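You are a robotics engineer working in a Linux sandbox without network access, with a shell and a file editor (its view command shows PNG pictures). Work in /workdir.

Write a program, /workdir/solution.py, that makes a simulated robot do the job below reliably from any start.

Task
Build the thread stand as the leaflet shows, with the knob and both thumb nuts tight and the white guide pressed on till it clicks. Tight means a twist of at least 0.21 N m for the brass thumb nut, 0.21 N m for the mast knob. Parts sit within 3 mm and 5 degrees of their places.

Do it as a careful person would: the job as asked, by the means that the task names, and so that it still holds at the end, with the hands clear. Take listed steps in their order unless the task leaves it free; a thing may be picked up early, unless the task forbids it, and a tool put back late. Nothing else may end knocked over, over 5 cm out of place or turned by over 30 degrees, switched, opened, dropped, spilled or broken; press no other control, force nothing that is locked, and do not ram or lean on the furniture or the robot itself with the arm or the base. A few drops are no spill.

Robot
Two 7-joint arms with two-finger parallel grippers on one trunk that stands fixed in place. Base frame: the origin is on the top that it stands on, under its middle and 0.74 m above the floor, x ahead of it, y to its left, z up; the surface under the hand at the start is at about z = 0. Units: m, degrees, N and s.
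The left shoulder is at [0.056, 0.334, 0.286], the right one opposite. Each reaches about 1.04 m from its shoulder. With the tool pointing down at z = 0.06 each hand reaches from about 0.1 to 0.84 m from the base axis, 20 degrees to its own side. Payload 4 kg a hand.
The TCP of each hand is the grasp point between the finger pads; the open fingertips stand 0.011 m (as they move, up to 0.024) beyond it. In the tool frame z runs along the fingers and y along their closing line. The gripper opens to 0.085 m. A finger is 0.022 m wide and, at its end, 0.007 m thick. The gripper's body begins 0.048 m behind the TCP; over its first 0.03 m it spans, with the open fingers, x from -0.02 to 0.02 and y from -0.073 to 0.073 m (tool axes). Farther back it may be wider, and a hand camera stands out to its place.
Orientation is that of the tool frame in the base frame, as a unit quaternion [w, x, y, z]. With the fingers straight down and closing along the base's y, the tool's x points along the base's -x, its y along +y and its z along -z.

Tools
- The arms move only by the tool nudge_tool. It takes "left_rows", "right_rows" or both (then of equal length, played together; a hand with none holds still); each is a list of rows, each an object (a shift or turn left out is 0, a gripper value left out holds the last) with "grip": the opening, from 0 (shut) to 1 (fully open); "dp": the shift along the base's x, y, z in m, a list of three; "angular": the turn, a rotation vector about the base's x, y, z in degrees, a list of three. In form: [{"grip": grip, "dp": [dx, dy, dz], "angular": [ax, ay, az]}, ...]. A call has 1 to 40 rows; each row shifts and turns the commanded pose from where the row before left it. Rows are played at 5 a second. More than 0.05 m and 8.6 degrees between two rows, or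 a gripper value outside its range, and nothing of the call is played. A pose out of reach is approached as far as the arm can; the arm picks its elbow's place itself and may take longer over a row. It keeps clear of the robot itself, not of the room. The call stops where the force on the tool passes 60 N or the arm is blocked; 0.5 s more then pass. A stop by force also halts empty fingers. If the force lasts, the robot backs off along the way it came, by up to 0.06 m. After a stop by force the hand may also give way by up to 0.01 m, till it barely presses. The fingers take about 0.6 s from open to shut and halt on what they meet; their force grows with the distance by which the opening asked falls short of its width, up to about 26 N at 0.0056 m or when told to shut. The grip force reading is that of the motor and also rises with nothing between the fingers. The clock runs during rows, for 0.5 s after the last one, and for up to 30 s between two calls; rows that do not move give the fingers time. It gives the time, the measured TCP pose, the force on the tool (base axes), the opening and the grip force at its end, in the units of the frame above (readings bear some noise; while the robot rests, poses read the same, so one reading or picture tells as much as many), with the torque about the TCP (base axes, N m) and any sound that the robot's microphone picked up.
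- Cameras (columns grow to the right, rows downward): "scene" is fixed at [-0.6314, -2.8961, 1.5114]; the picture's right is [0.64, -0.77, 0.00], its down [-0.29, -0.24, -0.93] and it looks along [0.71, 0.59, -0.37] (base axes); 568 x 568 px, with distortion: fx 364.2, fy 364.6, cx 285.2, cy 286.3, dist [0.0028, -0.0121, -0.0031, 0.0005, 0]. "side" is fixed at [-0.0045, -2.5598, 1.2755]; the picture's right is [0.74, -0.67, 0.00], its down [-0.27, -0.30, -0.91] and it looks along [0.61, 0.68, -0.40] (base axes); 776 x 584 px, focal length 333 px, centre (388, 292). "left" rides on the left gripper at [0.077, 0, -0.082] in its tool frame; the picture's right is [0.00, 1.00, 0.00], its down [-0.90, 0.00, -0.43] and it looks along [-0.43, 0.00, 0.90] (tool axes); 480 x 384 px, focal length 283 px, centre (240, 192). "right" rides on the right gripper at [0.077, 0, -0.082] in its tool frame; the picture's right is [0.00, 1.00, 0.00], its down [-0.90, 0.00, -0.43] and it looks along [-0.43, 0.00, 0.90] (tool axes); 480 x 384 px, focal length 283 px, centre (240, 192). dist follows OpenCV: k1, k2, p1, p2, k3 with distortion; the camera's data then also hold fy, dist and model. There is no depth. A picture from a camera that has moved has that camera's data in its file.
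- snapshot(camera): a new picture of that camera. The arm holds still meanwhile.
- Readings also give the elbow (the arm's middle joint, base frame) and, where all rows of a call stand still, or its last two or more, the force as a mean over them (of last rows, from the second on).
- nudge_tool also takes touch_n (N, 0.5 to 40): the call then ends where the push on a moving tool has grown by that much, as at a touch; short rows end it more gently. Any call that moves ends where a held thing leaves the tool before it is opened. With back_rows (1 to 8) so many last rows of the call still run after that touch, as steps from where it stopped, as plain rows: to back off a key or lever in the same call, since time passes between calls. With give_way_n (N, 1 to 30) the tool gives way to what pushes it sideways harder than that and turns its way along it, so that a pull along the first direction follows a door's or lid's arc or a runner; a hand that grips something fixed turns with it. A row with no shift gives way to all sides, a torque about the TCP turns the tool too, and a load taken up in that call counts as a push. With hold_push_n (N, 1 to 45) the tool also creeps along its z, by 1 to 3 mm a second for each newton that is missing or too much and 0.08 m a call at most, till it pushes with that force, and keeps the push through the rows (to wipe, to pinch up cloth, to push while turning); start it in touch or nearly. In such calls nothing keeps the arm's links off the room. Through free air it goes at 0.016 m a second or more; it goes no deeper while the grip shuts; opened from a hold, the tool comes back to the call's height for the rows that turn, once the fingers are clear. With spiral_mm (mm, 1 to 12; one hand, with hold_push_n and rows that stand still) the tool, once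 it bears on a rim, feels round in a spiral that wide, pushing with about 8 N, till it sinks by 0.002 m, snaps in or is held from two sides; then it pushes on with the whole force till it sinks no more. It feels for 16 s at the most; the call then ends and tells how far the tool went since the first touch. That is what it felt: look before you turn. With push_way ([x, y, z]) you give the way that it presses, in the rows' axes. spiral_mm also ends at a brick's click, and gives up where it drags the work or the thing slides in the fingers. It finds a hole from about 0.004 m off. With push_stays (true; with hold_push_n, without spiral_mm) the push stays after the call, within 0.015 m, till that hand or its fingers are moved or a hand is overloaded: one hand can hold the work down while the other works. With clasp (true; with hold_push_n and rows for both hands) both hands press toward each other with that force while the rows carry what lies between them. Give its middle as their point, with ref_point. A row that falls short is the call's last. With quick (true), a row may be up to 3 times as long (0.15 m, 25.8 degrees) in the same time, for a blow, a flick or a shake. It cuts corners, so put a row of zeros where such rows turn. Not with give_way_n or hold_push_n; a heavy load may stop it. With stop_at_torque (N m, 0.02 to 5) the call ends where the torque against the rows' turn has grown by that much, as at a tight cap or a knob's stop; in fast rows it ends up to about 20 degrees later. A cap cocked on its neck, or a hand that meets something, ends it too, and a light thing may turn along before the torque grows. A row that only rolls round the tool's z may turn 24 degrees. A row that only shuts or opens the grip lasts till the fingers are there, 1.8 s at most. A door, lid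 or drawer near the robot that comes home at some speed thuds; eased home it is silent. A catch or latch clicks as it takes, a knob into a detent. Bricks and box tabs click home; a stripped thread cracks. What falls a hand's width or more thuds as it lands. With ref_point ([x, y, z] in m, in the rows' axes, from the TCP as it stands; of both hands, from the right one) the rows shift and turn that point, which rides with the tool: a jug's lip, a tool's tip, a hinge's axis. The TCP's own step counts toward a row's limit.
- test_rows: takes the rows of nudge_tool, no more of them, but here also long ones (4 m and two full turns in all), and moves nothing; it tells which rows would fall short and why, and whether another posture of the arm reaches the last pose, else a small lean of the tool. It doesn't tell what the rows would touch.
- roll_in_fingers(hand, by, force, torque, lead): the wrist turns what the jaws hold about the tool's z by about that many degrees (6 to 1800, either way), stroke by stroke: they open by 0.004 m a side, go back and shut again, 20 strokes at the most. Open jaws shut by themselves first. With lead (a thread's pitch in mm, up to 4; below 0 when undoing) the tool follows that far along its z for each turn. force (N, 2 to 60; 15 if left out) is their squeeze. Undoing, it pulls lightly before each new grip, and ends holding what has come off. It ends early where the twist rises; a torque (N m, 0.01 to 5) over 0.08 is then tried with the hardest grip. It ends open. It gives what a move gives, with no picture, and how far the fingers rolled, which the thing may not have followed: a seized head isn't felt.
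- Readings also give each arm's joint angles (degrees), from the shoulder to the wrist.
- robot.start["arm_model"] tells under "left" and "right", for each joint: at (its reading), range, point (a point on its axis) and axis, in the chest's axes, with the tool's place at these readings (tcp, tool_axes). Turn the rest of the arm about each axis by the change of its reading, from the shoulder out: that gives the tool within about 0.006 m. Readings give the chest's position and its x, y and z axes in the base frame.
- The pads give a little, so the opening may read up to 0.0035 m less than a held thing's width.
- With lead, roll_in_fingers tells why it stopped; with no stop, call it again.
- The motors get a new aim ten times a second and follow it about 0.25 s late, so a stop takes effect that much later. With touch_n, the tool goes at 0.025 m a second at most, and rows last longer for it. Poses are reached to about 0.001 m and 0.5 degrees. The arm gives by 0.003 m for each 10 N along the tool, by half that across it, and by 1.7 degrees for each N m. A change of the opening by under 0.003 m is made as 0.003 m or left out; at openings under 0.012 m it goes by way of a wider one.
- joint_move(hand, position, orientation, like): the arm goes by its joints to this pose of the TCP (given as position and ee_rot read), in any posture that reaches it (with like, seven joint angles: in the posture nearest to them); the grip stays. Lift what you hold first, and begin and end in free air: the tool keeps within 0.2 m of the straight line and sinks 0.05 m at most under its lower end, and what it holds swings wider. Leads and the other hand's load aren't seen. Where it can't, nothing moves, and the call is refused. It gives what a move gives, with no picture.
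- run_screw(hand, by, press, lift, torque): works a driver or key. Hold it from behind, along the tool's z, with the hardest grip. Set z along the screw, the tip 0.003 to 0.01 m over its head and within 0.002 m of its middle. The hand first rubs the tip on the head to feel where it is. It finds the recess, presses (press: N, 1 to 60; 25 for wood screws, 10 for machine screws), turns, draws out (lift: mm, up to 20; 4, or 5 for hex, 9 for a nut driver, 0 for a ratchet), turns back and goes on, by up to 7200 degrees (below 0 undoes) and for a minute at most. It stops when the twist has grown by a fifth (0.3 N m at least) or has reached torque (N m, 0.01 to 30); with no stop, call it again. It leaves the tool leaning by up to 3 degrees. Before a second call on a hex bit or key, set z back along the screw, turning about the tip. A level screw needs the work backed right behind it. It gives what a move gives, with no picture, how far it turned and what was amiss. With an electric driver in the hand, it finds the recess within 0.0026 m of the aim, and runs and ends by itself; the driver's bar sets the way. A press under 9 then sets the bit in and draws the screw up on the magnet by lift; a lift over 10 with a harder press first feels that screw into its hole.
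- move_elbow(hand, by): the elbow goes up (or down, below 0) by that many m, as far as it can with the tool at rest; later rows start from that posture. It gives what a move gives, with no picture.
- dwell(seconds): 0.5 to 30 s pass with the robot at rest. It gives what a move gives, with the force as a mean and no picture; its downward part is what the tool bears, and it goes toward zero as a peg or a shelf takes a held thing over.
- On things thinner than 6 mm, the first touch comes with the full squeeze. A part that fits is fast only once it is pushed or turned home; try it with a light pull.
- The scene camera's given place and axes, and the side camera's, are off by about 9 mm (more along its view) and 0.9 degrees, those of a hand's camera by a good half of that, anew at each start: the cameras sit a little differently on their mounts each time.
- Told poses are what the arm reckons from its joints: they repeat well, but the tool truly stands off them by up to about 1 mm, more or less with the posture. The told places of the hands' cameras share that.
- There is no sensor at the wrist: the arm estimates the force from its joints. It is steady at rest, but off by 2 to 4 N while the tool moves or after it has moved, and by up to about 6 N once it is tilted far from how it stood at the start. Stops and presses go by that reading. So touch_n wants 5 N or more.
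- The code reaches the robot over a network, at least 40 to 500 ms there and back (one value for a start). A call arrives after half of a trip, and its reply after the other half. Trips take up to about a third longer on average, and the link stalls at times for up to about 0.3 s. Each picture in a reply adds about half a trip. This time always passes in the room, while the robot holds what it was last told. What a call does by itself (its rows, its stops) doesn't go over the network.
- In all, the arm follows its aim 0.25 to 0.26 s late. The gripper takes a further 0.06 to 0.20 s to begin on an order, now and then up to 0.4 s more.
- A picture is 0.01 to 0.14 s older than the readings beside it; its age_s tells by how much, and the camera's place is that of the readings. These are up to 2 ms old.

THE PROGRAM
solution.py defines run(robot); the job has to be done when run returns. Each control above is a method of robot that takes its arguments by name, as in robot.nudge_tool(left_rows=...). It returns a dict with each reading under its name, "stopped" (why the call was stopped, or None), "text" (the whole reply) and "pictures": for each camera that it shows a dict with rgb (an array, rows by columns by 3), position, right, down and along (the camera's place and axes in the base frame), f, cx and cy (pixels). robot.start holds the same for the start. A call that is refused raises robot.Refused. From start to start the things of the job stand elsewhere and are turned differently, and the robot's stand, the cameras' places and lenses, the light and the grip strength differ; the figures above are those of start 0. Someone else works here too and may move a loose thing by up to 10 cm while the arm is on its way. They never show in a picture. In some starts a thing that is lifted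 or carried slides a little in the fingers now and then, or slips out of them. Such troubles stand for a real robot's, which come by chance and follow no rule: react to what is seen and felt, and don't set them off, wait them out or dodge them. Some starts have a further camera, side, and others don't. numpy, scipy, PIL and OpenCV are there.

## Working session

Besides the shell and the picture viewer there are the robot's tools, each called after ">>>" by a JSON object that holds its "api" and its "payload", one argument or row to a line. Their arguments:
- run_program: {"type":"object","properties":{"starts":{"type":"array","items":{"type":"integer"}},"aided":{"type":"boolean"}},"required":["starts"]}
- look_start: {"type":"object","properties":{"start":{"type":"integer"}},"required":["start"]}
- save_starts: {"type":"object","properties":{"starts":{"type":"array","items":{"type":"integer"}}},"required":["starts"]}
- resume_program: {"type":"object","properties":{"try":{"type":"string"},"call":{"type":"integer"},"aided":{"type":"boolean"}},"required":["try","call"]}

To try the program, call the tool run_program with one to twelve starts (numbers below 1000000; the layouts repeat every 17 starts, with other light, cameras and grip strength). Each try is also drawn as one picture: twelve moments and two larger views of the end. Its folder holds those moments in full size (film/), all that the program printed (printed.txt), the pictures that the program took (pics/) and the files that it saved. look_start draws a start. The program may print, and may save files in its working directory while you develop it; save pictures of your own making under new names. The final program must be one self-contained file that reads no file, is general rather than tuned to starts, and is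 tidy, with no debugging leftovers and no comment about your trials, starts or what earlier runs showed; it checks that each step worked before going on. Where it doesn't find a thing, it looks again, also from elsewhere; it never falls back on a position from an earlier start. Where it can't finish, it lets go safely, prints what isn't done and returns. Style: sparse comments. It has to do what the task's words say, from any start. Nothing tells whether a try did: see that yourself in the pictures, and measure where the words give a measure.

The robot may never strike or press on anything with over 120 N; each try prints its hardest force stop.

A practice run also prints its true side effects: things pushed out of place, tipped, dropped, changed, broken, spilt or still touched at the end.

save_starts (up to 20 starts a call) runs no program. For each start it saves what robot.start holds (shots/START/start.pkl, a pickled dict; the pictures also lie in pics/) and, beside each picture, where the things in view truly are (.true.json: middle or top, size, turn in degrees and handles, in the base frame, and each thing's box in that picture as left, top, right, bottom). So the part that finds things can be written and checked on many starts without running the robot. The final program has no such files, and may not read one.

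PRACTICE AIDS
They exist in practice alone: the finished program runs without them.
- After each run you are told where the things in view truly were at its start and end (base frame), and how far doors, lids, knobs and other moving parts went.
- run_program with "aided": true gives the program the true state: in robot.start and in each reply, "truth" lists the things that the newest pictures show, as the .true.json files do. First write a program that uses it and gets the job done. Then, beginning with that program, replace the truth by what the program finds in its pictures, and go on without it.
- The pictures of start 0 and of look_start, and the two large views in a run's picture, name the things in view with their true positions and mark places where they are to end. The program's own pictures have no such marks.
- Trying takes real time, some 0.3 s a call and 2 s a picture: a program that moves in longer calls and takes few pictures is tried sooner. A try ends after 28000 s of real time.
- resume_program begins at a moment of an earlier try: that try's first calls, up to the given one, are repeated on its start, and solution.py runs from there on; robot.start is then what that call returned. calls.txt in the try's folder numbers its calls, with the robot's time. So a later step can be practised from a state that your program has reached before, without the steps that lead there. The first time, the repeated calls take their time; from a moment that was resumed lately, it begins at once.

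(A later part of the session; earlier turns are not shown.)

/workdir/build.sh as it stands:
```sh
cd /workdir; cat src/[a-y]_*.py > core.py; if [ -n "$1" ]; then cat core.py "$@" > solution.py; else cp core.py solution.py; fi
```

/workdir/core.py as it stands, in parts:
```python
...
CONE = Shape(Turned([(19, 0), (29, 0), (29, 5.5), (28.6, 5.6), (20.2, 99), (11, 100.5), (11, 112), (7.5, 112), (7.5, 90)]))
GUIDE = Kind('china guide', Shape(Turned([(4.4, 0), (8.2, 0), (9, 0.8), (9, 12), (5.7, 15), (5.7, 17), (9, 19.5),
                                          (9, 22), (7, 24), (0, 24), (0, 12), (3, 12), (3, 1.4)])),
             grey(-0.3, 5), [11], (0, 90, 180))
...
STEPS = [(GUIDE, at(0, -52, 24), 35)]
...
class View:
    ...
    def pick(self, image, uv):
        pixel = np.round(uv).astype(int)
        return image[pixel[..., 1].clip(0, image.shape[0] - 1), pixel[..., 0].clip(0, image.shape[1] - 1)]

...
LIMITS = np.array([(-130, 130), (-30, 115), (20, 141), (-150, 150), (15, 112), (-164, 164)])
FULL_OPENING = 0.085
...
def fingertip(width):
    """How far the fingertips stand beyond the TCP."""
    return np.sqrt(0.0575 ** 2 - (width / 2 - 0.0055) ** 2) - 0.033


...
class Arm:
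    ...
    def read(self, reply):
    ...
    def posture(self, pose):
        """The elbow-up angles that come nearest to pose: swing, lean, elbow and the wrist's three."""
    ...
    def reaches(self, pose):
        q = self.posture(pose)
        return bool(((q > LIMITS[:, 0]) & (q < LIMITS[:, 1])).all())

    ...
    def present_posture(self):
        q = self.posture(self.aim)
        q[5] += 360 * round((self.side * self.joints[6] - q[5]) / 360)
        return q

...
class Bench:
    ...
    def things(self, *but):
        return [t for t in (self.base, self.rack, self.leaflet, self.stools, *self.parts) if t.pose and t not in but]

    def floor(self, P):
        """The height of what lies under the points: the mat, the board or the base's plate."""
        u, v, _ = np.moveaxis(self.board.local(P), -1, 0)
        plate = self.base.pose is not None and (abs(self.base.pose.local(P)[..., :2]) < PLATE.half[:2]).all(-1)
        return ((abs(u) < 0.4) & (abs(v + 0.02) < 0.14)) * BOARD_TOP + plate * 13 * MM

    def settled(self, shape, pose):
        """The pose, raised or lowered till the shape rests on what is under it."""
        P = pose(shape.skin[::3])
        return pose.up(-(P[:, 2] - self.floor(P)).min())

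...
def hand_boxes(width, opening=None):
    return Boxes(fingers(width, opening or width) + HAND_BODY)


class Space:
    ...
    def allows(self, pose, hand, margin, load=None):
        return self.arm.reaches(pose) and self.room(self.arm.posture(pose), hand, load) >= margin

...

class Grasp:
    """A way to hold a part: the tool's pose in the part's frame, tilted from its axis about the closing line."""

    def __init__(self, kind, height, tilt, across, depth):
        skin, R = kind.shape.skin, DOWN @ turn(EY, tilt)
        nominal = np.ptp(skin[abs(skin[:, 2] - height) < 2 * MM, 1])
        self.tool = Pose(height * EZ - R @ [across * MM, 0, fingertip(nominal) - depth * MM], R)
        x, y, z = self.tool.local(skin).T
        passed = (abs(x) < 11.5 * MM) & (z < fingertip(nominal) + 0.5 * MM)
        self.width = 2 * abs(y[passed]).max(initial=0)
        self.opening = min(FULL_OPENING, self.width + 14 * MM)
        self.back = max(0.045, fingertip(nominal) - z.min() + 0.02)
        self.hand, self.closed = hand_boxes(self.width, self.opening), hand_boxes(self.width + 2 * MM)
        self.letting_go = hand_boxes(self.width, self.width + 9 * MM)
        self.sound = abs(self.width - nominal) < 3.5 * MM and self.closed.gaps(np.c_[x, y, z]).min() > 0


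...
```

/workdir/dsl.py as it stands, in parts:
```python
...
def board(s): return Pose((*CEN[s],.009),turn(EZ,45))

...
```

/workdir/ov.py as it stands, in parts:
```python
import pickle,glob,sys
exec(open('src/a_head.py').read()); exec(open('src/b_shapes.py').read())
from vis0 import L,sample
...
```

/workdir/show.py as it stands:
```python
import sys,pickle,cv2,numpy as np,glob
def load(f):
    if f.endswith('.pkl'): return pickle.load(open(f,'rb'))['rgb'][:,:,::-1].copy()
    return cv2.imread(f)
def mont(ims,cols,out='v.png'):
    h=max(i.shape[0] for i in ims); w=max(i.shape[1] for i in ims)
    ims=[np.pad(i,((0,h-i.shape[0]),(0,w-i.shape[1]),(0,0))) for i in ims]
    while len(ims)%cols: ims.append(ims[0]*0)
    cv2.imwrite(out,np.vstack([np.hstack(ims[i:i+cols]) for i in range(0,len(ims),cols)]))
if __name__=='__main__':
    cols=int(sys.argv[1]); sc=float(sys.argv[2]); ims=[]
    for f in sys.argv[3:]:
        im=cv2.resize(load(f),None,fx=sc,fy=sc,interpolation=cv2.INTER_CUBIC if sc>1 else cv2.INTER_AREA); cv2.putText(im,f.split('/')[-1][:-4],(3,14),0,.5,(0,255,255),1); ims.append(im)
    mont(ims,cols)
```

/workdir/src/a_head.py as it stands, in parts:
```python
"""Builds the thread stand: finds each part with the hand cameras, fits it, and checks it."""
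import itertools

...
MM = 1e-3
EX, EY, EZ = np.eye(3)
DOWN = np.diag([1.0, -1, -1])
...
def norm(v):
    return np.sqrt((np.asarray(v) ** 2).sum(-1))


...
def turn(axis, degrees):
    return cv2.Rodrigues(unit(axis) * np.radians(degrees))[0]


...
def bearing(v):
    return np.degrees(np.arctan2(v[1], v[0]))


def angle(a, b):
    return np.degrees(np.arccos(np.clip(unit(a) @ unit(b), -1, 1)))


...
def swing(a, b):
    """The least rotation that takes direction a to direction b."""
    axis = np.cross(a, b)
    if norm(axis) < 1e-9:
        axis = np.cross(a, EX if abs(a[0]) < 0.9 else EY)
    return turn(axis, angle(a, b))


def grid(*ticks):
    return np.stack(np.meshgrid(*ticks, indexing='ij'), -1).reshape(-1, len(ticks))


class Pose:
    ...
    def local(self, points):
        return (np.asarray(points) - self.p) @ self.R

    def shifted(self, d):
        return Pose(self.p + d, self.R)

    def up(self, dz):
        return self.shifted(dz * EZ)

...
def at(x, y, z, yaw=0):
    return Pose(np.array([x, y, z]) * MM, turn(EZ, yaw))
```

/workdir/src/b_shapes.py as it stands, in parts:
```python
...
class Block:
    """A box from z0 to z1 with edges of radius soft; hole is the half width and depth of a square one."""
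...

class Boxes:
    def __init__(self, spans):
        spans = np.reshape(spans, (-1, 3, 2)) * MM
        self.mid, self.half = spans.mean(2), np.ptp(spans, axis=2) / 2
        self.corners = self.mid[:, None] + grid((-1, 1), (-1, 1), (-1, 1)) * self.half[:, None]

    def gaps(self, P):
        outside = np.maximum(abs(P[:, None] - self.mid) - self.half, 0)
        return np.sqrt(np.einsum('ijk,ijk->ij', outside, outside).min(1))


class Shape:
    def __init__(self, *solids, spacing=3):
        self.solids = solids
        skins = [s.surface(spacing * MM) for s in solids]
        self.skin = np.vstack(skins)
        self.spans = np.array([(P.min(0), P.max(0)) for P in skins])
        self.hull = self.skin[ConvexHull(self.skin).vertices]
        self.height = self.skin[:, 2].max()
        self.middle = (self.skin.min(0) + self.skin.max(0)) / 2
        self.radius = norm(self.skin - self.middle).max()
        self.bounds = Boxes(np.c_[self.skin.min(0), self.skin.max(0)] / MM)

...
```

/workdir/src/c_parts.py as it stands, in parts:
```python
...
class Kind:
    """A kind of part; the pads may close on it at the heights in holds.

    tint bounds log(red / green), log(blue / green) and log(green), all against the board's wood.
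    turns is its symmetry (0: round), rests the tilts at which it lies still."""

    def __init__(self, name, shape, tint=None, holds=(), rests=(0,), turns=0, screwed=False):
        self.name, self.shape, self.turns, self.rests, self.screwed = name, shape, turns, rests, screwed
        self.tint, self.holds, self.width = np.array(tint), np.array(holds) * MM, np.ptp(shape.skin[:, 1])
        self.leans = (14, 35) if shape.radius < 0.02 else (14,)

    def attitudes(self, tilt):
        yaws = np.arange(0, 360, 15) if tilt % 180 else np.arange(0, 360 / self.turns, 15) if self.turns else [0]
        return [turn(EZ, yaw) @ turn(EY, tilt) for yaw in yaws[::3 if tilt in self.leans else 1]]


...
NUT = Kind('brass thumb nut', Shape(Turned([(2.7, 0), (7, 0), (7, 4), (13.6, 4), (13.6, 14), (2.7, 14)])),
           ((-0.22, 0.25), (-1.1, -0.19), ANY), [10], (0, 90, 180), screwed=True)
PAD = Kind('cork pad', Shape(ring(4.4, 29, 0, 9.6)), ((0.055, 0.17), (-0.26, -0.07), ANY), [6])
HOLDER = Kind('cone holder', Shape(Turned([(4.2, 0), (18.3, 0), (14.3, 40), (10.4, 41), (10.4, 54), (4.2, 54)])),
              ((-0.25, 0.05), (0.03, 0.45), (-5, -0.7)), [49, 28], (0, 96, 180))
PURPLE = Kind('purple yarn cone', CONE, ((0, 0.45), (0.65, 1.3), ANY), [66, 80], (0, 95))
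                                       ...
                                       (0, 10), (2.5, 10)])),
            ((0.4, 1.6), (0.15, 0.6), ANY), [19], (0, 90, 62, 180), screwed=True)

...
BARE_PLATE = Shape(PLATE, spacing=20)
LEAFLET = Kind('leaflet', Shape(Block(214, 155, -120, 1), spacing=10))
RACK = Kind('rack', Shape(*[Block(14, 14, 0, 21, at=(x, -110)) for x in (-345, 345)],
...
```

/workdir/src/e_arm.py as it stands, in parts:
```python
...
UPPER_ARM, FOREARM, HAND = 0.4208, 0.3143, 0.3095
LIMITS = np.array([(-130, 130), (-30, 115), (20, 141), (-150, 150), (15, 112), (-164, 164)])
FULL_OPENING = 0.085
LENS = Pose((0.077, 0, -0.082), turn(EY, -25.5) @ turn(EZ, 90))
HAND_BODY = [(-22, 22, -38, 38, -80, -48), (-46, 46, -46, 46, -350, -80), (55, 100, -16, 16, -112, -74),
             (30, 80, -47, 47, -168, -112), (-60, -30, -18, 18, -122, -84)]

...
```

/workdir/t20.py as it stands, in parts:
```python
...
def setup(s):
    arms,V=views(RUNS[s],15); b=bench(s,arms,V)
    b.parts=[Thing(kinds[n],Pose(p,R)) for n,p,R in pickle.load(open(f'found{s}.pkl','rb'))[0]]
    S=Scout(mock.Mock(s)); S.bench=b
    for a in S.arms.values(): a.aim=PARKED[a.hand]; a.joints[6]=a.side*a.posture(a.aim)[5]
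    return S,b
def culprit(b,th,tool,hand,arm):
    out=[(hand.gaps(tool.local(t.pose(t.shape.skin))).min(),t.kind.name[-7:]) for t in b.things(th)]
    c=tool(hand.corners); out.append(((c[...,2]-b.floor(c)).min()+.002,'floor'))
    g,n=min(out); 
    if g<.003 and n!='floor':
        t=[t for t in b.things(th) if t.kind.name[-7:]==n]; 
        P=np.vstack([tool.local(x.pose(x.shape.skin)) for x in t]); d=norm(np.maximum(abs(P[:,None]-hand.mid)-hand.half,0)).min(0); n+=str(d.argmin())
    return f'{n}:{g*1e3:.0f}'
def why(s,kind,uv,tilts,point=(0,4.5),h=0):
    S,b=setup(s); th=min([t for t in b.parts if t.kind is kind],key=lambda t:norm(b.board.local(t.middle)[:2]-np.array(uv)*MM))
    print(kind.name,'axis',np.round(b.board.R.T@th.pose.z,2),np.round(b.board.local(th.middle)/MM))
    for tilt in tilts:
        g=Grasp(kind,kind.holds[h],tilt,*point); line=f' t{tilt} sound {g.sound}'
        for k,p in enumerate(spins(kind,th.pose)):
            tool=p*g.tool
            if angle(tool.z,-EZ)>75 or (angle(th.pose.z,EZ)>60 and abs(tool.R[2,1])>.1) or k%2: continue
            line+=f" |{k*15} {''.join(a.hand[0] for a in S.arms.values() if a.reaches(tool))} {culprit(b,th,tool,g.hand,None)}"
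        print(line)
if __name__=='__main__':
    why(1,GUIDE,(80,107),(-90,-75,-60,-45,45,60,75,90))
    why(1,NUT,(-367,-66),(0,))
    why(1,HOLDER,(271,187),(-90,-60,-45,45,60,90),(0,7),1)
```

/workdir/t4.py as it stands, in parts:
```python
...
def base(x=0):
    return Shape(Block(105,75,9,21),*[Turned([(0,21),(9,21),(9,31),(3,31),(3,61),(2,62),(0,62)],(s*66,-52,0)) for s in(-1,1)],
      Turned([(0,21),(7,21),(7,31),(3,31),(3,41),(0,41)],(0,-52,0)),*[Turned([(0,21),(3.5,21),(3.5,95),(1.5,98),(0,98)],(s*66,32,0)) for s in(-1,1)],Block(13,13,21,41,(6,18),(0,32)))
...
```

```bash
cd /workdir && cat > src/h_plan.py <<'E'


# ---------------------------------------------------------------- grasps

# Where on a finger's pad a part may be held, the best first: mm across the finger and back from its tip.
PAD_POINTS = [(0, 10), (0, 7), (0, 4.5), (5, 6), (-5, 6), (0, 3), (7, 4), (-7, 4), (8, 3), (-8, 3)]


class Grasp:
    """A way to hold a part: the tool's pose in the part's frame, tilted from its axis about the closing line."""

    def __init__(self, kind, height, tilt, across, depth):
        skin, R = kind.shape.skin, DOWN @ turn(EY, tilt)
        nominal = np.ptp(skin[abs(skin[:, 2] - height) < 2 * MM, 1])
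        self.tilt, tip = tilt, fingertip(nominal)
        self.tool = Pose(height * EZ - R @ [across * MM, 0, tip - depth * MM], R)
        x, y, z = self.tool.local(skin).T
        self.width = 2 * abs(y[(abs(x) < 11.5 * MM) & (z < tip + 0.5 * MM)]).max(initial=0)
        self.opening, self.loose = min(FULL_OPENING, self.width + 14 * MM), self.width + 9 * MM
        self.back = max(0.045, tip - z.min() + 0.02)
        self.taking, self.letting_go = hand_boxes(self.width, self.opening), hand_boxes(self.width, self.loose)
        self.sound = abs(self.width - nominal) < 3.5 * MM and hand_boxes(self.width + 2 * MM).gaps(np.c_[x, y, z]).min() > 0


@functools.cache
def grasps(kind):
    """All sound grasps of a kind with their costs, the best first."""
    options = [(0.3 * abs(tilt) + 3 * k + 8 * h, Grasp(kind, height, tilt, *point)) for tilt in range(-90, 91, 15)
               for h, height in enumerate(kind.holds) for k, point in enumerate(PAD_POINTS) if tilt or not point[0]]
    return sorted((option for option in options if option[1].sound), key=lambda option: option[0])


class Goal:
    """Where a part is to go: its pose, the height at which it meets its post, and how far it may be let fall."""

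    def __init__(self, pose, entry=None):
        self.pose, self.final = pose, entry is not None
        self.rise = entry - pose.p[2] if self.final else 0.01
        self.drops = [drop * MM for drop in (0.5, 3, 7, 12) if drop * MM < max(MM, self.rise - 0.025)]


def spins(kind, pose):
    """The poses in which the part looks the same."""
    if kind.turns:
        return [pose * at(0, 0, 0, yaw) for yaw in np.arange(0, 360, 360 / kind.turns)]
    tilt = angle(pose.z, EZ)
    R = turn(EZ, bearing(pose.z)) @ turn(EY, tilt) if tilt > 5 else swing(EZ, pose.z)
    return [Pose(pose.p, R @ turn(EZ, yaw)) for yaw in np.arange(0, 360, 15)]


def easiest(space, poses, grasp, hand, clearance, rise, posture, spare=0):
    """Of the part's poses, the one that leaves the hand most room, also upward and backward, for least turning."""
    arm, options = space.arm, []
    for pose in poses:
        tool = pose * grasp.tool
        slope = angle(tool.z, -EZ)
        if slope < 70 and abs(tool.R[2, 1]) < 0.7 and arm.reaches(tool):
            q = arm.posture(tool)
            strain = (8 - np.minimum(q - LIMITS[:, 0], LIMITS[:, 1] - q)).clip(0).sum()
            strain += 0.2 * max(0, spare + q[5] - LIMITS[5, 1])
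            options.append((0.3 * slope + 0.04 * abs(q - posture).max() + strain, q, pose, tool))
    best = np.inf, None, None
    for effort, q, pose, tool in sorted(options, key=lambda option: option[0]):
        if effort >= best[0]:
            break
        room = space.room(q, hand)
        cost = effort + 2.5 * max(0, 10 - room / MM)
        ways = (share * way for way in (-grasp.back * tool.z, rise * EZ) for share in (1, 0.6, 0.3))
        if room >= clearance and cost < best[0] and all(space.allows(tool.shifted(d), hand, clearance) for d in ways):
            best = cost, pose, q
    return best


def release_for(space, kind, grasp, goal, posture):
    """The cost of bringing a held part to goal, and the part's pose as it is let go."""
    best = np.inf, None
    for drop in goal.drops:
        if 1.5 * drop / MM < best[0]:
            cost, pose, _ = easiest(space, spins(kind, goal.pose.up(drop)), grasp, grasp.letting_go, MM,
                                    goal.rise + HOVER - drop, posture, 300 * (kind.screwed and goal.final))
            best = min(best, (cost + 1.5 * drop / MM, pose), key=lambda option: option[0])
    return best


class Plan:
    def __init__(self, cost, arm, grasp, pick, goal):
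        self.cost, self.arm, self.grasp, self.pick, self.goal = cost, arm, grasp, pick, goal
        self.standoff = pick.shifted(-grasp.back * pick.z)


def plan_move(spaces, kind, pose, goal, options=None):
    """The easiest way for one of the arms to take a part from pose to goal; None if there is none."""
    best = None
    for cost, grasp in options or grasps(kind):
        if best and cost > best.cost - 15:
            break
        if kind.screwed and goal.final and grasp.tilt or abs(angle(goal.pose.z, EZ) - abs(grasp.tilt)) > 65:
            continue
        for space in spaces:
            taking, spun, q = easiest(space, spins(kind, pose), grasp, grasp.taking, 3 * MM, 0.03, space.arm.present_posture())
            total = cost + taking + release_for(space, kind, grasp, goal, q)[0] if spun else np.inf
            if total < (best.cost if best else np.inf):
                best = Plan(total, space.arm, grasp, spun * grasp.tool, goal)
    return best


def clearings(bench, thing):
    """Level spots near the base with most room round them, the best first."""
    spots = bench.board(grid(np.arange(-0.3, 0.31, 0.02), np.arange(-0.23, 0.1, 0.02), [0]))
    points = np.vstack([t.pose(t.shape.skin[::9]) for t in bench.things(thing)])
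    around = grid((-1, 0, 1), (-1, 0, 1), [0]) * (thing.shape.radius + 0.008)
    spots = spots[np.ptp(bench.floor(spots[:, None] + around), axis=1) == 0]
    room = np.array([(norm((points - spot)[:, :2]) - 0.4 * points[:, 2]).min() for spot in spots]) - thing.shape.radius
    merit = room.clip(max=0.04) - 0.25 * abs(norm(spots[:, :2]) - 0.5).clip(0.1) - 0.05 * norm(spots - bench.base.pose.p)
    chosen = []
    for k in np.argsort(-merit):
        if room[k] > 0.005 and all(norm(spots[k] - spot) > 0.07 for spot in chosen):
            chosen.append(spots[k])
    return chosen[:4]


def resting_places(bench, thing, lying):
    """Where a part may be put down for a while, standing or lying."""
    tilts = thing.kind.rests[1:2] if lying else [0]
    for spot, tilt in itertools.product(clearings(bench, thing), tilts):
        for yaw in bearing(-spot) + np.array((0, 45, -45, 90, -90) if lying or thing.kind.turns else [0]):
            R = turn(EZ, yaw) @ turn(EY, tilt)
            yield Goal(bench.settled(thing.shape, Pose(spot - R @ thing.shape.middle, R)))


def plan_for(spaces, thing, goal):
    """A move straight to goal or, failing that, to a resting place from which the part is easier to take."""
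    bench, kind = spaces[0].bench, thing.kind
    plan = plan_move(spaces, kind, thing.pose, goal)
    for lying in (False, True):
        for rest in itertools.islice(resting_places(bench, thing, lying), 10 if lying else 2):
            if plan and plan.cost < 130:
                return plan
            first = plan_move(spaces, kind, thing.pose, rest)
            onward = next(resting_places(bench, thing, False)) if lying and kind.screwed else goal
            second = first and plan_move(spaces, kind, rest.pose, onward)
            if second and (not plan or max(first.cost, second.cost) < plan.cost - 20):
                return first
    return plan
E
python - <<'E'
s=open('src/a_head.py').read().replace("import itertools","import copy\nimport functools\nimport itertools"); open('src/a_head.py','w').write(s)
s=open('src/h_plan.py').read().replace("\n\n\nclass Grasp:","\nHOVER = 0.014\n\n\nclass Grasp:",1); open('src/h_plan.py','w').write(s)
E
sh build.sh; cat > t19.py <<'E'
from t20 import *
for s in map(int,sys.argv[1:]):
    S,b=setup(s)
    g=[t for t in b.parts if t.kind is GUIDE][0]
    if angle(g.pose.z,EZ)<60:
        R=turn(EZ,70)@turn(EY,90); g.pose=b.settled(g.shape,Pose(g.middle-R@g.shape.middle,R))
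    line=f's{s}'; t0=time.time()
    for kind,place,entry in STEPS:
        goal=Goal(b.base.pose*place,(entry+9)*MM)
        th=min([t for t in b.parts if t.kind is kind and not t.seat],key=lambda t:norm(t.middle-goal.pose.p))
        n=kind.name.split()[-1 if kind.shape is not CONE else 0][:3]
        for k in range(4):
            t=time.time(); P=plan_for([S.space(a,th) for a in S.arms.values()],th,goal); t=time.time()-t
            if not P: line+=f' {n}:NONE{np.round(b.board.local(th.middle)[:2]/MM).astype(int)}'; break
            if P.cost>62 or not P.goal.final or k: line+=f" {n}:{P.arm.hand[0]}{P.cost:.0f}t{P.grasp.tilt}"+('' if P.goal.final else f'>{np.round(b.board.local(P.goal.pose.p)[:2]/MM).astype(int)}')+(f'({t:.0f}s)' if t>6 else '')
            if P.goal.final: break
            th.pose=P.goal.pose
        th.pose=goal.pose; th.seat=place
    print(line,f'{time.time()-t0:.0f}s',flush=True)
E
export OMP_NUM_THREADS=1 OPENBLAS_NUM_THREADS=1; (timeout 550 python t19.py 1 2 3 5 6 8 9 > o1.txt & timeout 550 python t19.py 10 11 12 13 15 16 > o2.txt; wait); cat o1.txt o2.txt
```

```text
s1 gui:l62t-90>[-153 -120] gui:r112t-60 nut:l48t-15>[-160 -110] nut:l22t0 pad:l110t45 hol:l50t-90>[-105 -252](6s) hol:l78t-45 41s
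s2 gui:r120t60 nut:l53t15>[-160 -110] nut:l22t0 pad:r73t-15 hol:NONE[ 379 -193] 37s
s3 gui:r94t-30 29s
s5 gui:r73t-90>[-153 -120] gui:r97t45 dis:r76t15 spr:r69t30 nut:r45t-15>[-160 -110] nut:r25t0 nut:r84t-45>[-160 -110] nut:r25t0 pad:NONE[ 425 -133] hol:NONE[ 274 -223] kno:NONE[147  64] 87s
s6 gui:r101t60 pad:r74t15 hol:NONE[ 389 -180] 34s
s8 gui:r95t60 22s
s9 gui:NONE[-71 102] dis:r92t30 spr:r96t-45 nut:NONE[ 416 -145] pad:r89t-30 pad:r94t-15 ora:NONE[263 223] mas:NONE[ 345 -110] kno:NONE[176  72] 56s
s10 gui:r104t-60 nut:l71t30>[-160 -110] nut:l22t0 pad:l83t15 27s
s11 gui:r59t-90>[-154 -120] gui:r97t45 pad:l64t15 27s
s12 gui:r63t90>[-153 -120] gui:r103t60 dis:r76t15 spr:r69t30 pad:NONE[-490   -2] pad:NONE[438   9] hol:NONE[-445   13] hol:NONE[ 368 -157] ora:NONE[303 261] kno:r35t15>[   0 -210] kno:r11t0 53s
s13 gui:r101t60 dis:r81t-30 spr:r86t45 nut:r46t-15>[-160 -110] nut:r25t0 nut:r103t45>[-160 -110] nut:r33t0 pad:NONE[395 124] pur:NONE[-496   98] ora:NONE[385  13] mas:NONE[ 345 -110] kno:NONE[166  51] 61s
s15 gui:r58t90>[-195 -221] gui:l103t-45 nut:r65t-30>[-200 -210] nut:r23t0 nut:NONE[409 -72] 40s
s16 gui:NONE[ 47 107] dis:r81t-30 spr:r86t45 nut:r47t-15>[ -20 -210] nut:r24t0 nut:NONE[423 -80] pad:r80t-15 hol:NONE[-465  -10] pur:NONE[-495 -129] ora:r70t60 mas:NONE[ 345 -110] kno:NONE[138  58] 85s
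```

```bash
cd /workdir && python - <<'E'
s=open('src/c_parts.py').read()
s=s.replace("Shape(Block(214, 155, -120, 1), spacing=10))","""Shape(*[Block(214, half, z0, z1, at=(0, y)) for y, half, z0, z1 in
                                  ((0, 155, -8, 1), (-10, 125, -40, -8), (-22, 90, -85, -40), (-37, 55, -140, -85))], spacing=10))""")
open('src/c_parts.py','w').write(s)
s=open('t20.py').read()
s=s[:s.index("def why")]+'''def why(s,kind,uv,tilts,point=(0,4.5),h=0):
    S,b=setup(s); th=min([t for t in b.parts if t.kind is kind],key=lambda t:norm(b.board.local(t.middle)[:2]-np.array(uv)*MM))
    print('s',s,kind.name,'axis',np.round(b.board.R.T@th.pose.z,2),np.round(b.board.local(th.middle)/MM))
    for tilt in tilts:
        g=Grasp(kind,kind.holds[h],tilt,*point); line=f' t{tilt} {"" if g.sound else "unsound"}'; c=collections.Counter()
        for a in S.arms.values():
            sp=S.space(a,th)
            for k,p in enumerate(spins(kind,th.pose)):
                tool=p*g.tool
                if angle(tool.z,-EZ)>70 or abs(tool.R[2,1])>.7: continue
                q=a.posture(tool)
                if not a.reaches(tool): c[a.hand[0]+'J%d'%np.argmax((q<=LIMITS[:,0])|(q>=LIMITS[:,1]))]+=1; continue
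                r=sp.room(q,g.taking)
                if r<.003: x=culprit(b,th,tool,g.taking,None); c[a.hand[0]+' '+(x.split(':')[0] if int(x.split(':')[1])<=3 else 'robot')]+=1
                elif not all(sp.allows(tool.shifted(d),g.taking,.003) for d in(-g.back*tool.z,.03*EZ)): c[a.hand[0]+' way']+=1
                else: c[a.hand[0]+' OK']+=1
        print(line,dict(c))
if __name__=='__main__':
    why(2,HOLDER,(379,-193),(-45,-30,30,45),(0,7),1)
    why(12,PAD,(-490,-2),(-30,-15,0,15,30),(0,3))
    why(12,HOLDER,(-445,13),(-90,-60,60,90),(0,7),1)
    why(13,PURPLE,(-496,98),(-90,-60,60,90),(0,10))
    why(16,PURPLE,(-495,-129),(-90,-60,60,90),(0,10))
    why(15,NUT,(409,-72),(-45,-15,0,15,45),(0,4.5))
'''
open('t20.py','w').write(s)
E
sh build.sh; python t20.py
```

```text
s 2 cone holder axis [-0.01 -0.    1.  ] [ 379. -193.   20.]
 t-45  {'rJ2': 24, 'lJ2': 18, 'l er mast7': 2, 'lJ4': 2, 'l er mast3': 2}
 t-30  {'rJ2': 24, 'lJ2': 20, 'l er mast9': 2, 'lJ5': 1, 'l er mast3': 1}
 t30  {'rJ2': 24, 'l er mast9': 3, 'l er mast7': 1, 'lJ2': 20}
 t45  {'rJ2': 24, 'lJ4': 2, 'l er mast7': 2, 'lJ2': 18, 'l er mast3': 2}
s 12 cork pad axis [-0.01  0.    1.  ] [-490.   -2.   -5.]
 t-30  {'rJ2': 14, 'r floor': 5, 'rJ0': 5, 'l floor': 21, 'lJ4': 2, 'lJ3': 1}
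 t-15  {'rJ2': 24, 'l  holder4': 7, 'l floor': 10, 'lJ5': 1, 'l  holder0': 6}
 t0  {'rJ2': 24, 'l  holder4': 7, 'l robot': 8, 'lJ5': 2, 'l  holder0': 7}
 t15  {'rJ2': 24, 'l  holder4': 6, 'l floor': 8, 'lJ5': 3, 'l  holder0': 7}
 t30  {'rJ0': 5, 'rJ2': 14, 'rJ5': 5, 'l floor': 18, 'lJ5': 3, 'lJ4': 2, 'lJ3': 1}
s 12 cone holder axis [-1.    0.05 -0.05] [-445.   13.    8.]
 t-90  {'rJ2': 4, 'r floor': 1, 'l floor': 2, 'l way': 1, 'l OK': 1, 'l robot': 1}
 t-60  {'rJ2': 1, 'rJ0': 4, 'lJ2': 1, 'l floor': 1, 'l robot': 1, 'lJ5': 2}
 t60  {'rJ0': 4, 'rJ2': 1, 'l robot': 1, 'l floor': 3, 'lJ2': 1}
 t90  {'rJ2': 4, 'r floor': 1, 'l way': 1, 'l robot': 2, 'l floor': 2}
s 13 purple yarn cone axis [-1.   -0.01 -0.09] [-496.   98.   17.]
 t-90  {'rJ2': 4, 'r floor': 1, 'l floor': 2, 'l robot': 2, 'lJ5': 1}
 t-60  {'rJ0': 5, 'l floor': 2, 'l robot': 1, 'lJ5': 2}
 t60  {'rJ0': 5, 'l robot': 1, 'l floor': 4}
 t90  {'rJ2': 4, 'r floor': 1, 'l robot': 3, 'l floor': 2}
s 16 purple yarn cone axis [-0.99  0.12 -0.1 ] [-495. -129.   16.]
 t-90  {'rJ2': 5, 'lJ2': 1, 'l robot': 3, 'lJ5': 1}
 t-60  {'rJ2': 3, 'rJ0': 2, 'lJ2': 3, 'l floor': 1, 'lJ5': 1}
 t60  {'rJ2': 3, 'rJ0': 2, 'lJ2': 3, 'l floor': 2}
 t90  {'rJ2': 5, 'l robot': 3, 'l floor': 1, 'lJ2': 1}
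s 15 brass thumb nut axis [ 0.69 -0.03  0.72] [409. -72.   1.]
 t-45  {'rJ2': 15, 'lJ2': 11, 'l floor': 3, 'lJ5': 1}
 t-15  {'rJ2': 24, 'lJ2': 24}
 t0  {'rJ2': 24, 'lJ2': 24}
 t15  {'rJ2': 24, 'lJ2': 24}
 t45  {'rJ2': 15, 'lJ2': 11, 'l floor': 4}
```

```bash
cd /workdir && python - <<'E'
import pickle,numpy as np
st=pickle.load(open('shots/0/start.pkl','rb'))
m=st['arm_model']['right']; print(m['range'])
E
python show.py 4 0.85 runs/010*/p_l_hand1.pkl runs/010*/p_l_hand2.pkl runs/010*/p_l_hand3.pkl runs/011*/p_l_hand1.pkl 2>/dev/null || python show.py 3 1.1 runs/011*/p_l_hand*.pkl; ls runs/010* runs/011* | tr '\n' ' '
```

```text
[[-175.0, 175.0], [-126.0, 126.0], [-175.0, 175.0], [2.0, 145.0], [-175.0, 175.0], [-117.0, 117.0], [-175.0, 175.0]]
runs/010_start0: calls.txt film film.png p_l_hand2.pkl p_l_stool1.pkl p_l_stool2.pkl p_r_leaf1.pkl p_r_leaf2.pkl p_r_trunk1.pkl pics printed.txt solution.py  runs/010_start5: calls.txt film film.png p_l_hand2.pkl p_l_stool1.pkl p_l_stool2.pkl p_r_leaf1.pkl p_r_leaf2.pkl p_r_trunk1.pkl pics printed.txt solution.py  runs/011_start0: calls.txt film film.png p_l_hand1.pkl p_l_hand2.pkl p_l_hand3.pkl p_r_w0.pkl p_r_w20.pkl p_r_w40.pkl p_r_w60.pkl p_r_w85.pkl pics printed.txt solution.py 
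```

View /workdir/v.png

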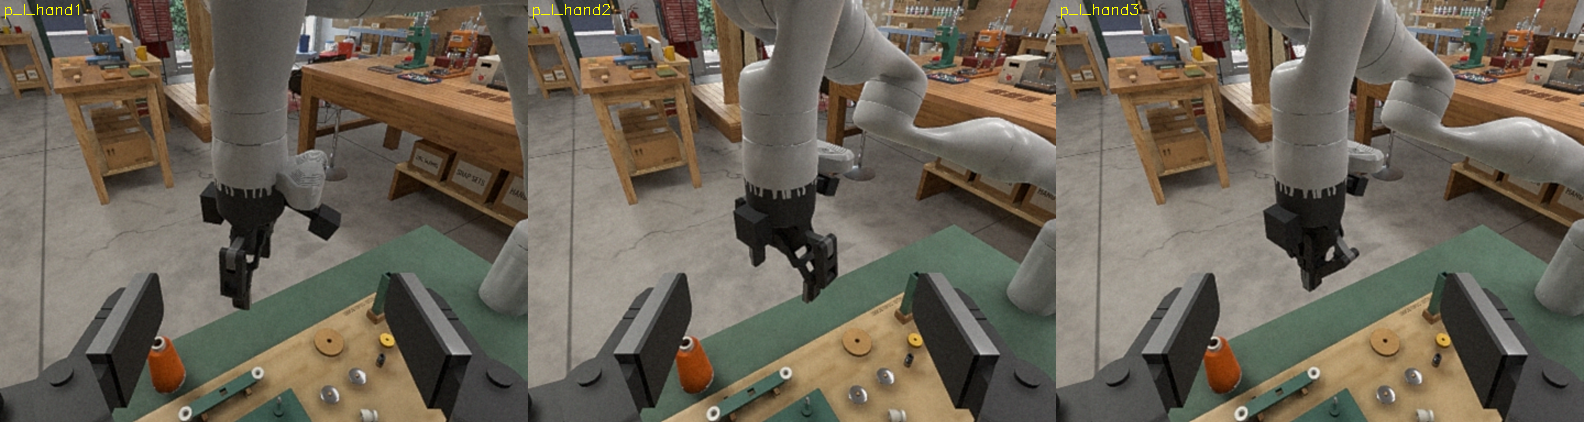

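```bash
cd /workdir && python - <<'E'
s=open('src/b_shapes.py').read()
a=s.index("class Boxes:"); b=s.index("class Shape")
s=s[:a]+'''class Boxes:
    """Boxes given as x0, x1, y0, y1, z0, z1 and, perhaps, the radius of their edges along z."""

    def __init__(self, boxes):
        spans = np.array([box[:6] for box in boxes]).reshape(-1, 3, 2) * MM
        self.round = np.array([sum(box[6:]) for box in boxes]) * MM
        self.mid, half = spans.mean(2), np.ptp(spans, axis=2) / 2
        self.corners = self.mid[:, None] + grid((-1, 1), (-1, 1), (-1, 1)) * half[:, None]
        self.core = half - self.round[:, None] * [1, 1, 0]

    def gaps(self, P):
        x, y, z = np.maximum(abs(P.T[:, :, None] - self.mid.T[:, None]) - self.core.T[:, None], 0)
        return np.sqrt((np.maximum(np.sqrt(x * x + y * y) - self.round, 0) ** 2 + z * z).min(1))


'''+s[b:]
s=s.replace("Boxes(np.c_[self.skin.min(0), self.skin.max(0)] / MM)","Boxes([np.c_[self.skin.min(0), self.skin.max(0)].ravel() / MM])")
open('src/b_shapes.py','w').write(s)
s=open('src/e_arm.py').read()
s=s.replace("[(-130, 130), (-30, 115), (20, 141), (-150, 150), (15, 112), (-164, 164)]","[(-160, 160), (-50, 118), (14, 143), (-165, 165), (8, 114), (-166, 166)]")
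s=s.replace("(-46, 46, -46, 46, -350, -80), (55","(-41, 41, -41, 41, -110, -80, 36), (-46, 46, -46, 46, -350, -110, 44),\n             (55").replace("(55, 100, -16, 16, -112, -74),\n             (30, 80, -47, 47, -168, -112),","(55, 100, -16, 16, -112, -74), (30, 80, -47, 47, -168, -112, 15),")
open('src/e_arm.py','w').write(s)
s=open('src/h_plan.py').read()
s=s.replace("range(-90, 91, 15)","range(-135, 136, 15)").replace("np.arange(0, 360, 15)]\n\n\ndef easiest","np.arange(0, 360, 10)]\n\n\ndef easiest")
a=s.index("def resting_places")
s=s[:a]+'''def resting_places(bench, thing, tilt):
    """Where a part may be put down for a while at this tilt."""
    for spot in clearings(bench, thing)[:2]:
        for yaw in bearing(-spot) + np.array((0, 60, -60, 180) if tilt or thing.kind.turns else [0]):
            R = turn(EZ, yaw) @ turn(EY, tilt)
            yield Goal(bench.settled(thing.shape, Pose(spot - R @ thing.shape.middle, R)))


def plan_aside(spaces, thing, goal=None):
    """A move to a resting place from which the part can go on toward goal."""
    bench, kind = spaces[0].bench, thing.kind
    standing = list(resting_places(bench, thing, 0))
    for tilt in (0, *kind.rights_from, *kind.rests[1:2]):
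        for rest in resting_places(bench, thing, tilt):
            first = plan_move(spaces, kind, thing.pose, rest)
            then = rest.pose if tilt > 45 else bench.settled(kind.shape, rest.pose * Pose(R=turn(EY, -tilt)))
            onward = standing[0] if tilt > 45 and kind.screwed else goal
            if first and (not goal or plan_move(spaces, kind, then, onward)):
                return first
'''
open('src/h_plan.py','w').write(s)
s=open('src/c_parts.py').read()
s=s.replace("rests=(0,), turns=0, screwed=False):","rests=(0,), rights_from=(), turns=0, screwed=False):").replace("        self.leans = ","        self.rights_from = rights_from\n        self.leans = ")
s=s.replace("[10], (0, 90, 180), screwed","[10], (0, 90, 180), [22], screwed").replace("ANY), [6])","ANY), [6], rights_from=[20])").replace("(0, 90, 62, 180), screwed","(0, 62, 90, 180), [12], screwed")
s=s.replace("turns is its symmetry (0: round), rests the tilts at which it lies still.","rests are the tilts at which it lies still, rights_from those from which it rocks upright.\n    turns is its symmetry (0: round).")
open('src/c_parts.py','w').write(s)
s=open('t19.py').read()
s=s.replace("P=plan_for([S.space(a,th) for a in S.arms.values()],th,goal)","sp=[S.space(a,th) for a in S.arms.values()]; P=plan_move(sp,kind,th.pose,goal) or plan_aside(sp,th,goal)").replace("th.pose=P.goal.pose\n","th.pose=P.goal.pose if angle(P.goal.pose.z,EZ)>45 else b.settled(th.shape,Pose(P.goal.pose.p))\n")
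open('t19.py','w').write(s)
s=open('t20.py').read().replace("-hand.half,0)","-hand.core,0)"); open('t20.py','w').write(s)
E
sh build.sh; export OMP_NUM_THREADS=1 OPENBLAS_NUM_THREADS=1; (timeout 550 python t19.py 1 2 3 5 6 8 9 > o1.txt & timeout 550 python t19.py 10 11 12 13 15 16 > o2.txt; wait); cat o1.txt o2.txt
```

```text
s1 gui:l62t-90>[-153 -120] gui:r111t-60 nut:r47t-15>[-160 -110](6s) nut:l22t0 pad:l108t45 hol:l119t-60 42s
s2 gui:r108t-60 nut:l52t15>[-160 -110] nut:l22t0 hol:NONE[ 379 -193] 50s
s3 gui:r94t-30 34s
s5 gui:r73t-90>[-153 -120] gui:r96t45 nut:r45t-15>[-160 -110] nut:l22t0 pad:NONE[ 425 -133] 53s
s6 gui:r100t-45 pad:r73t15 hol:l81t45 35s
s8 gui:r95t60 33s
s9 gui:r100t105>[ -32 -219] gui:r102t60 nut:NONE[ 416 -145] pad:l82t15 pad:l64t0 49s
s10 gui:r104t-60 nut:l72t30>[-160 -110] nut:l22t0 pad:l82t15 38s
s11 gui:r111t60 pad:l64t15 34s
s12 gui:r116t60 pad:l85t-15 hol:l63t90>[  -3 -251](10s) hol:l78t-45(8s) hol:NONE[ 368 -157] 62s
s13 gui:r100t60 nut:l51t15>[-160 -110] nut:l22t0 pur:l95t45 39s
s15 gui:l57t-90>[-195 -221] gui:r104t60 nut:l61t-30>[-200 -210] nut:l22t0 nut:l87t45>[-200 -210] nut:l22t0 44s
s16 gui:r95t105>[ -12 -218] gui:r102t60 nut:NONE[423 -80] hol:l63t-90>[ -42 -250](8s) hol:l74t60 pur:NONE[-495 -129] 73s
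```

```bash
cd /workdir && cat > t21.py <<'E'
from t20 import *
def best_room(s,kind,uv):
    S,b=setup(s); th=min([t for t in b.parts if t.kind is kind],key=lambda t:norm(b.board.local(t.middle)[:2]-np.array(uv)*MM))
    out=[]
    for a in S.arms.values():
        sp=S.space(a,th)
        for c,g in grasps(kind):
            for p in spins(kind,th.pose):
                tool=p*g.tool
                if angle(tool.z,-EZ)<70 and a.reaches(tool):
                    r=sp.room(a.posture(tool),g.taking)
                    if r>0: out.append((round(r*1e3,1),a.hand[0],g.tilt,[round(sp.room(a.posture(tool.shifted(d)),g.taking)*1e3) if a.reaches(tool.shifted(d)) else None for d in(-g.back*tool.z,.03*EZ)]))
    print(s,kind.name,round(angle(th.pose.z,EZ)),sorted(out,key=lambda o:-o[0])[:4],[np.round(b.board.local(c)[:2]*1e3) for c in clearings(b,th)])
best_room(2,HOLDER,(379,-193));best_room(5,PAD,(425,-133));best_room(9,NUT,(416,-145));best_room(12,HOLDER,(368,-157));best_room(16,NUT,(423,-80));best_room(16,PURPLE,(-495,-129))
E
python t21.py
```

```text
2 cone holder 1 [(np.float64(1.3), 'l', 30, [6, 8]), (np.float64(0.6), 'l', 30, [5, 8])] [array([-120., -230.]), array([-200., -230.]), array([ -40., -230.]), array([-300., -230.])]
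5 cork pad 2 [(np.float64(2.9), 'l', -45, [16, 3]), (np.float64(2.9), 'l', 45, [16, 3]), (np.float64(2.9), 'l', -45, [15, 3]), (np.float64(2.9), 'l', 45, [15, 3])] [array([ -20., -230.]), array([-100., -230.]), array([-180., -230.]), array([-260., -230.])]
9 brass thumb nut 0 [] [array([ -40., -210.]), array([-120., -210.]), array([-200., -210.]), array([-280., -230.])]
12 cone holder 1 [(np.float64(1.3), 'l', -15, [6, 4]), (np.float64(1.3), 'l', 15, [9, 10]), (np.float64(1.3), 'l', 15, [6, 4]), (np.float64(1.2), 'l', -15, [10, 7])] [array([-160., -230.]), array([-240., -230.]), array([  40., -230.]), array([ 120., -230.])]
16 brass thumb nut 0 [(np.float64(1.7), 'l', -15, [0, 2]), (np.float64(1.7), 'l', 15, [0, 2]), (np.float64(1.3), 'l', -15, [0, 2]), (np.float64(1.3), 'l', 15, [0, 2])] [array([ -20., -210.]), array([-160., -110.]), array([-300., -230.]), array([-200., -230.])]
16 purple yarn cone 96 [(np.float64(20.0), 'r', -120, [15, 20]), (np.float64(19.5), 'r', -120, [15, 20]), (np.float64(17.7), 'r', -120, [13, 20]), (np.float64(16.9), 'r', -120, [14, 20])] []
```

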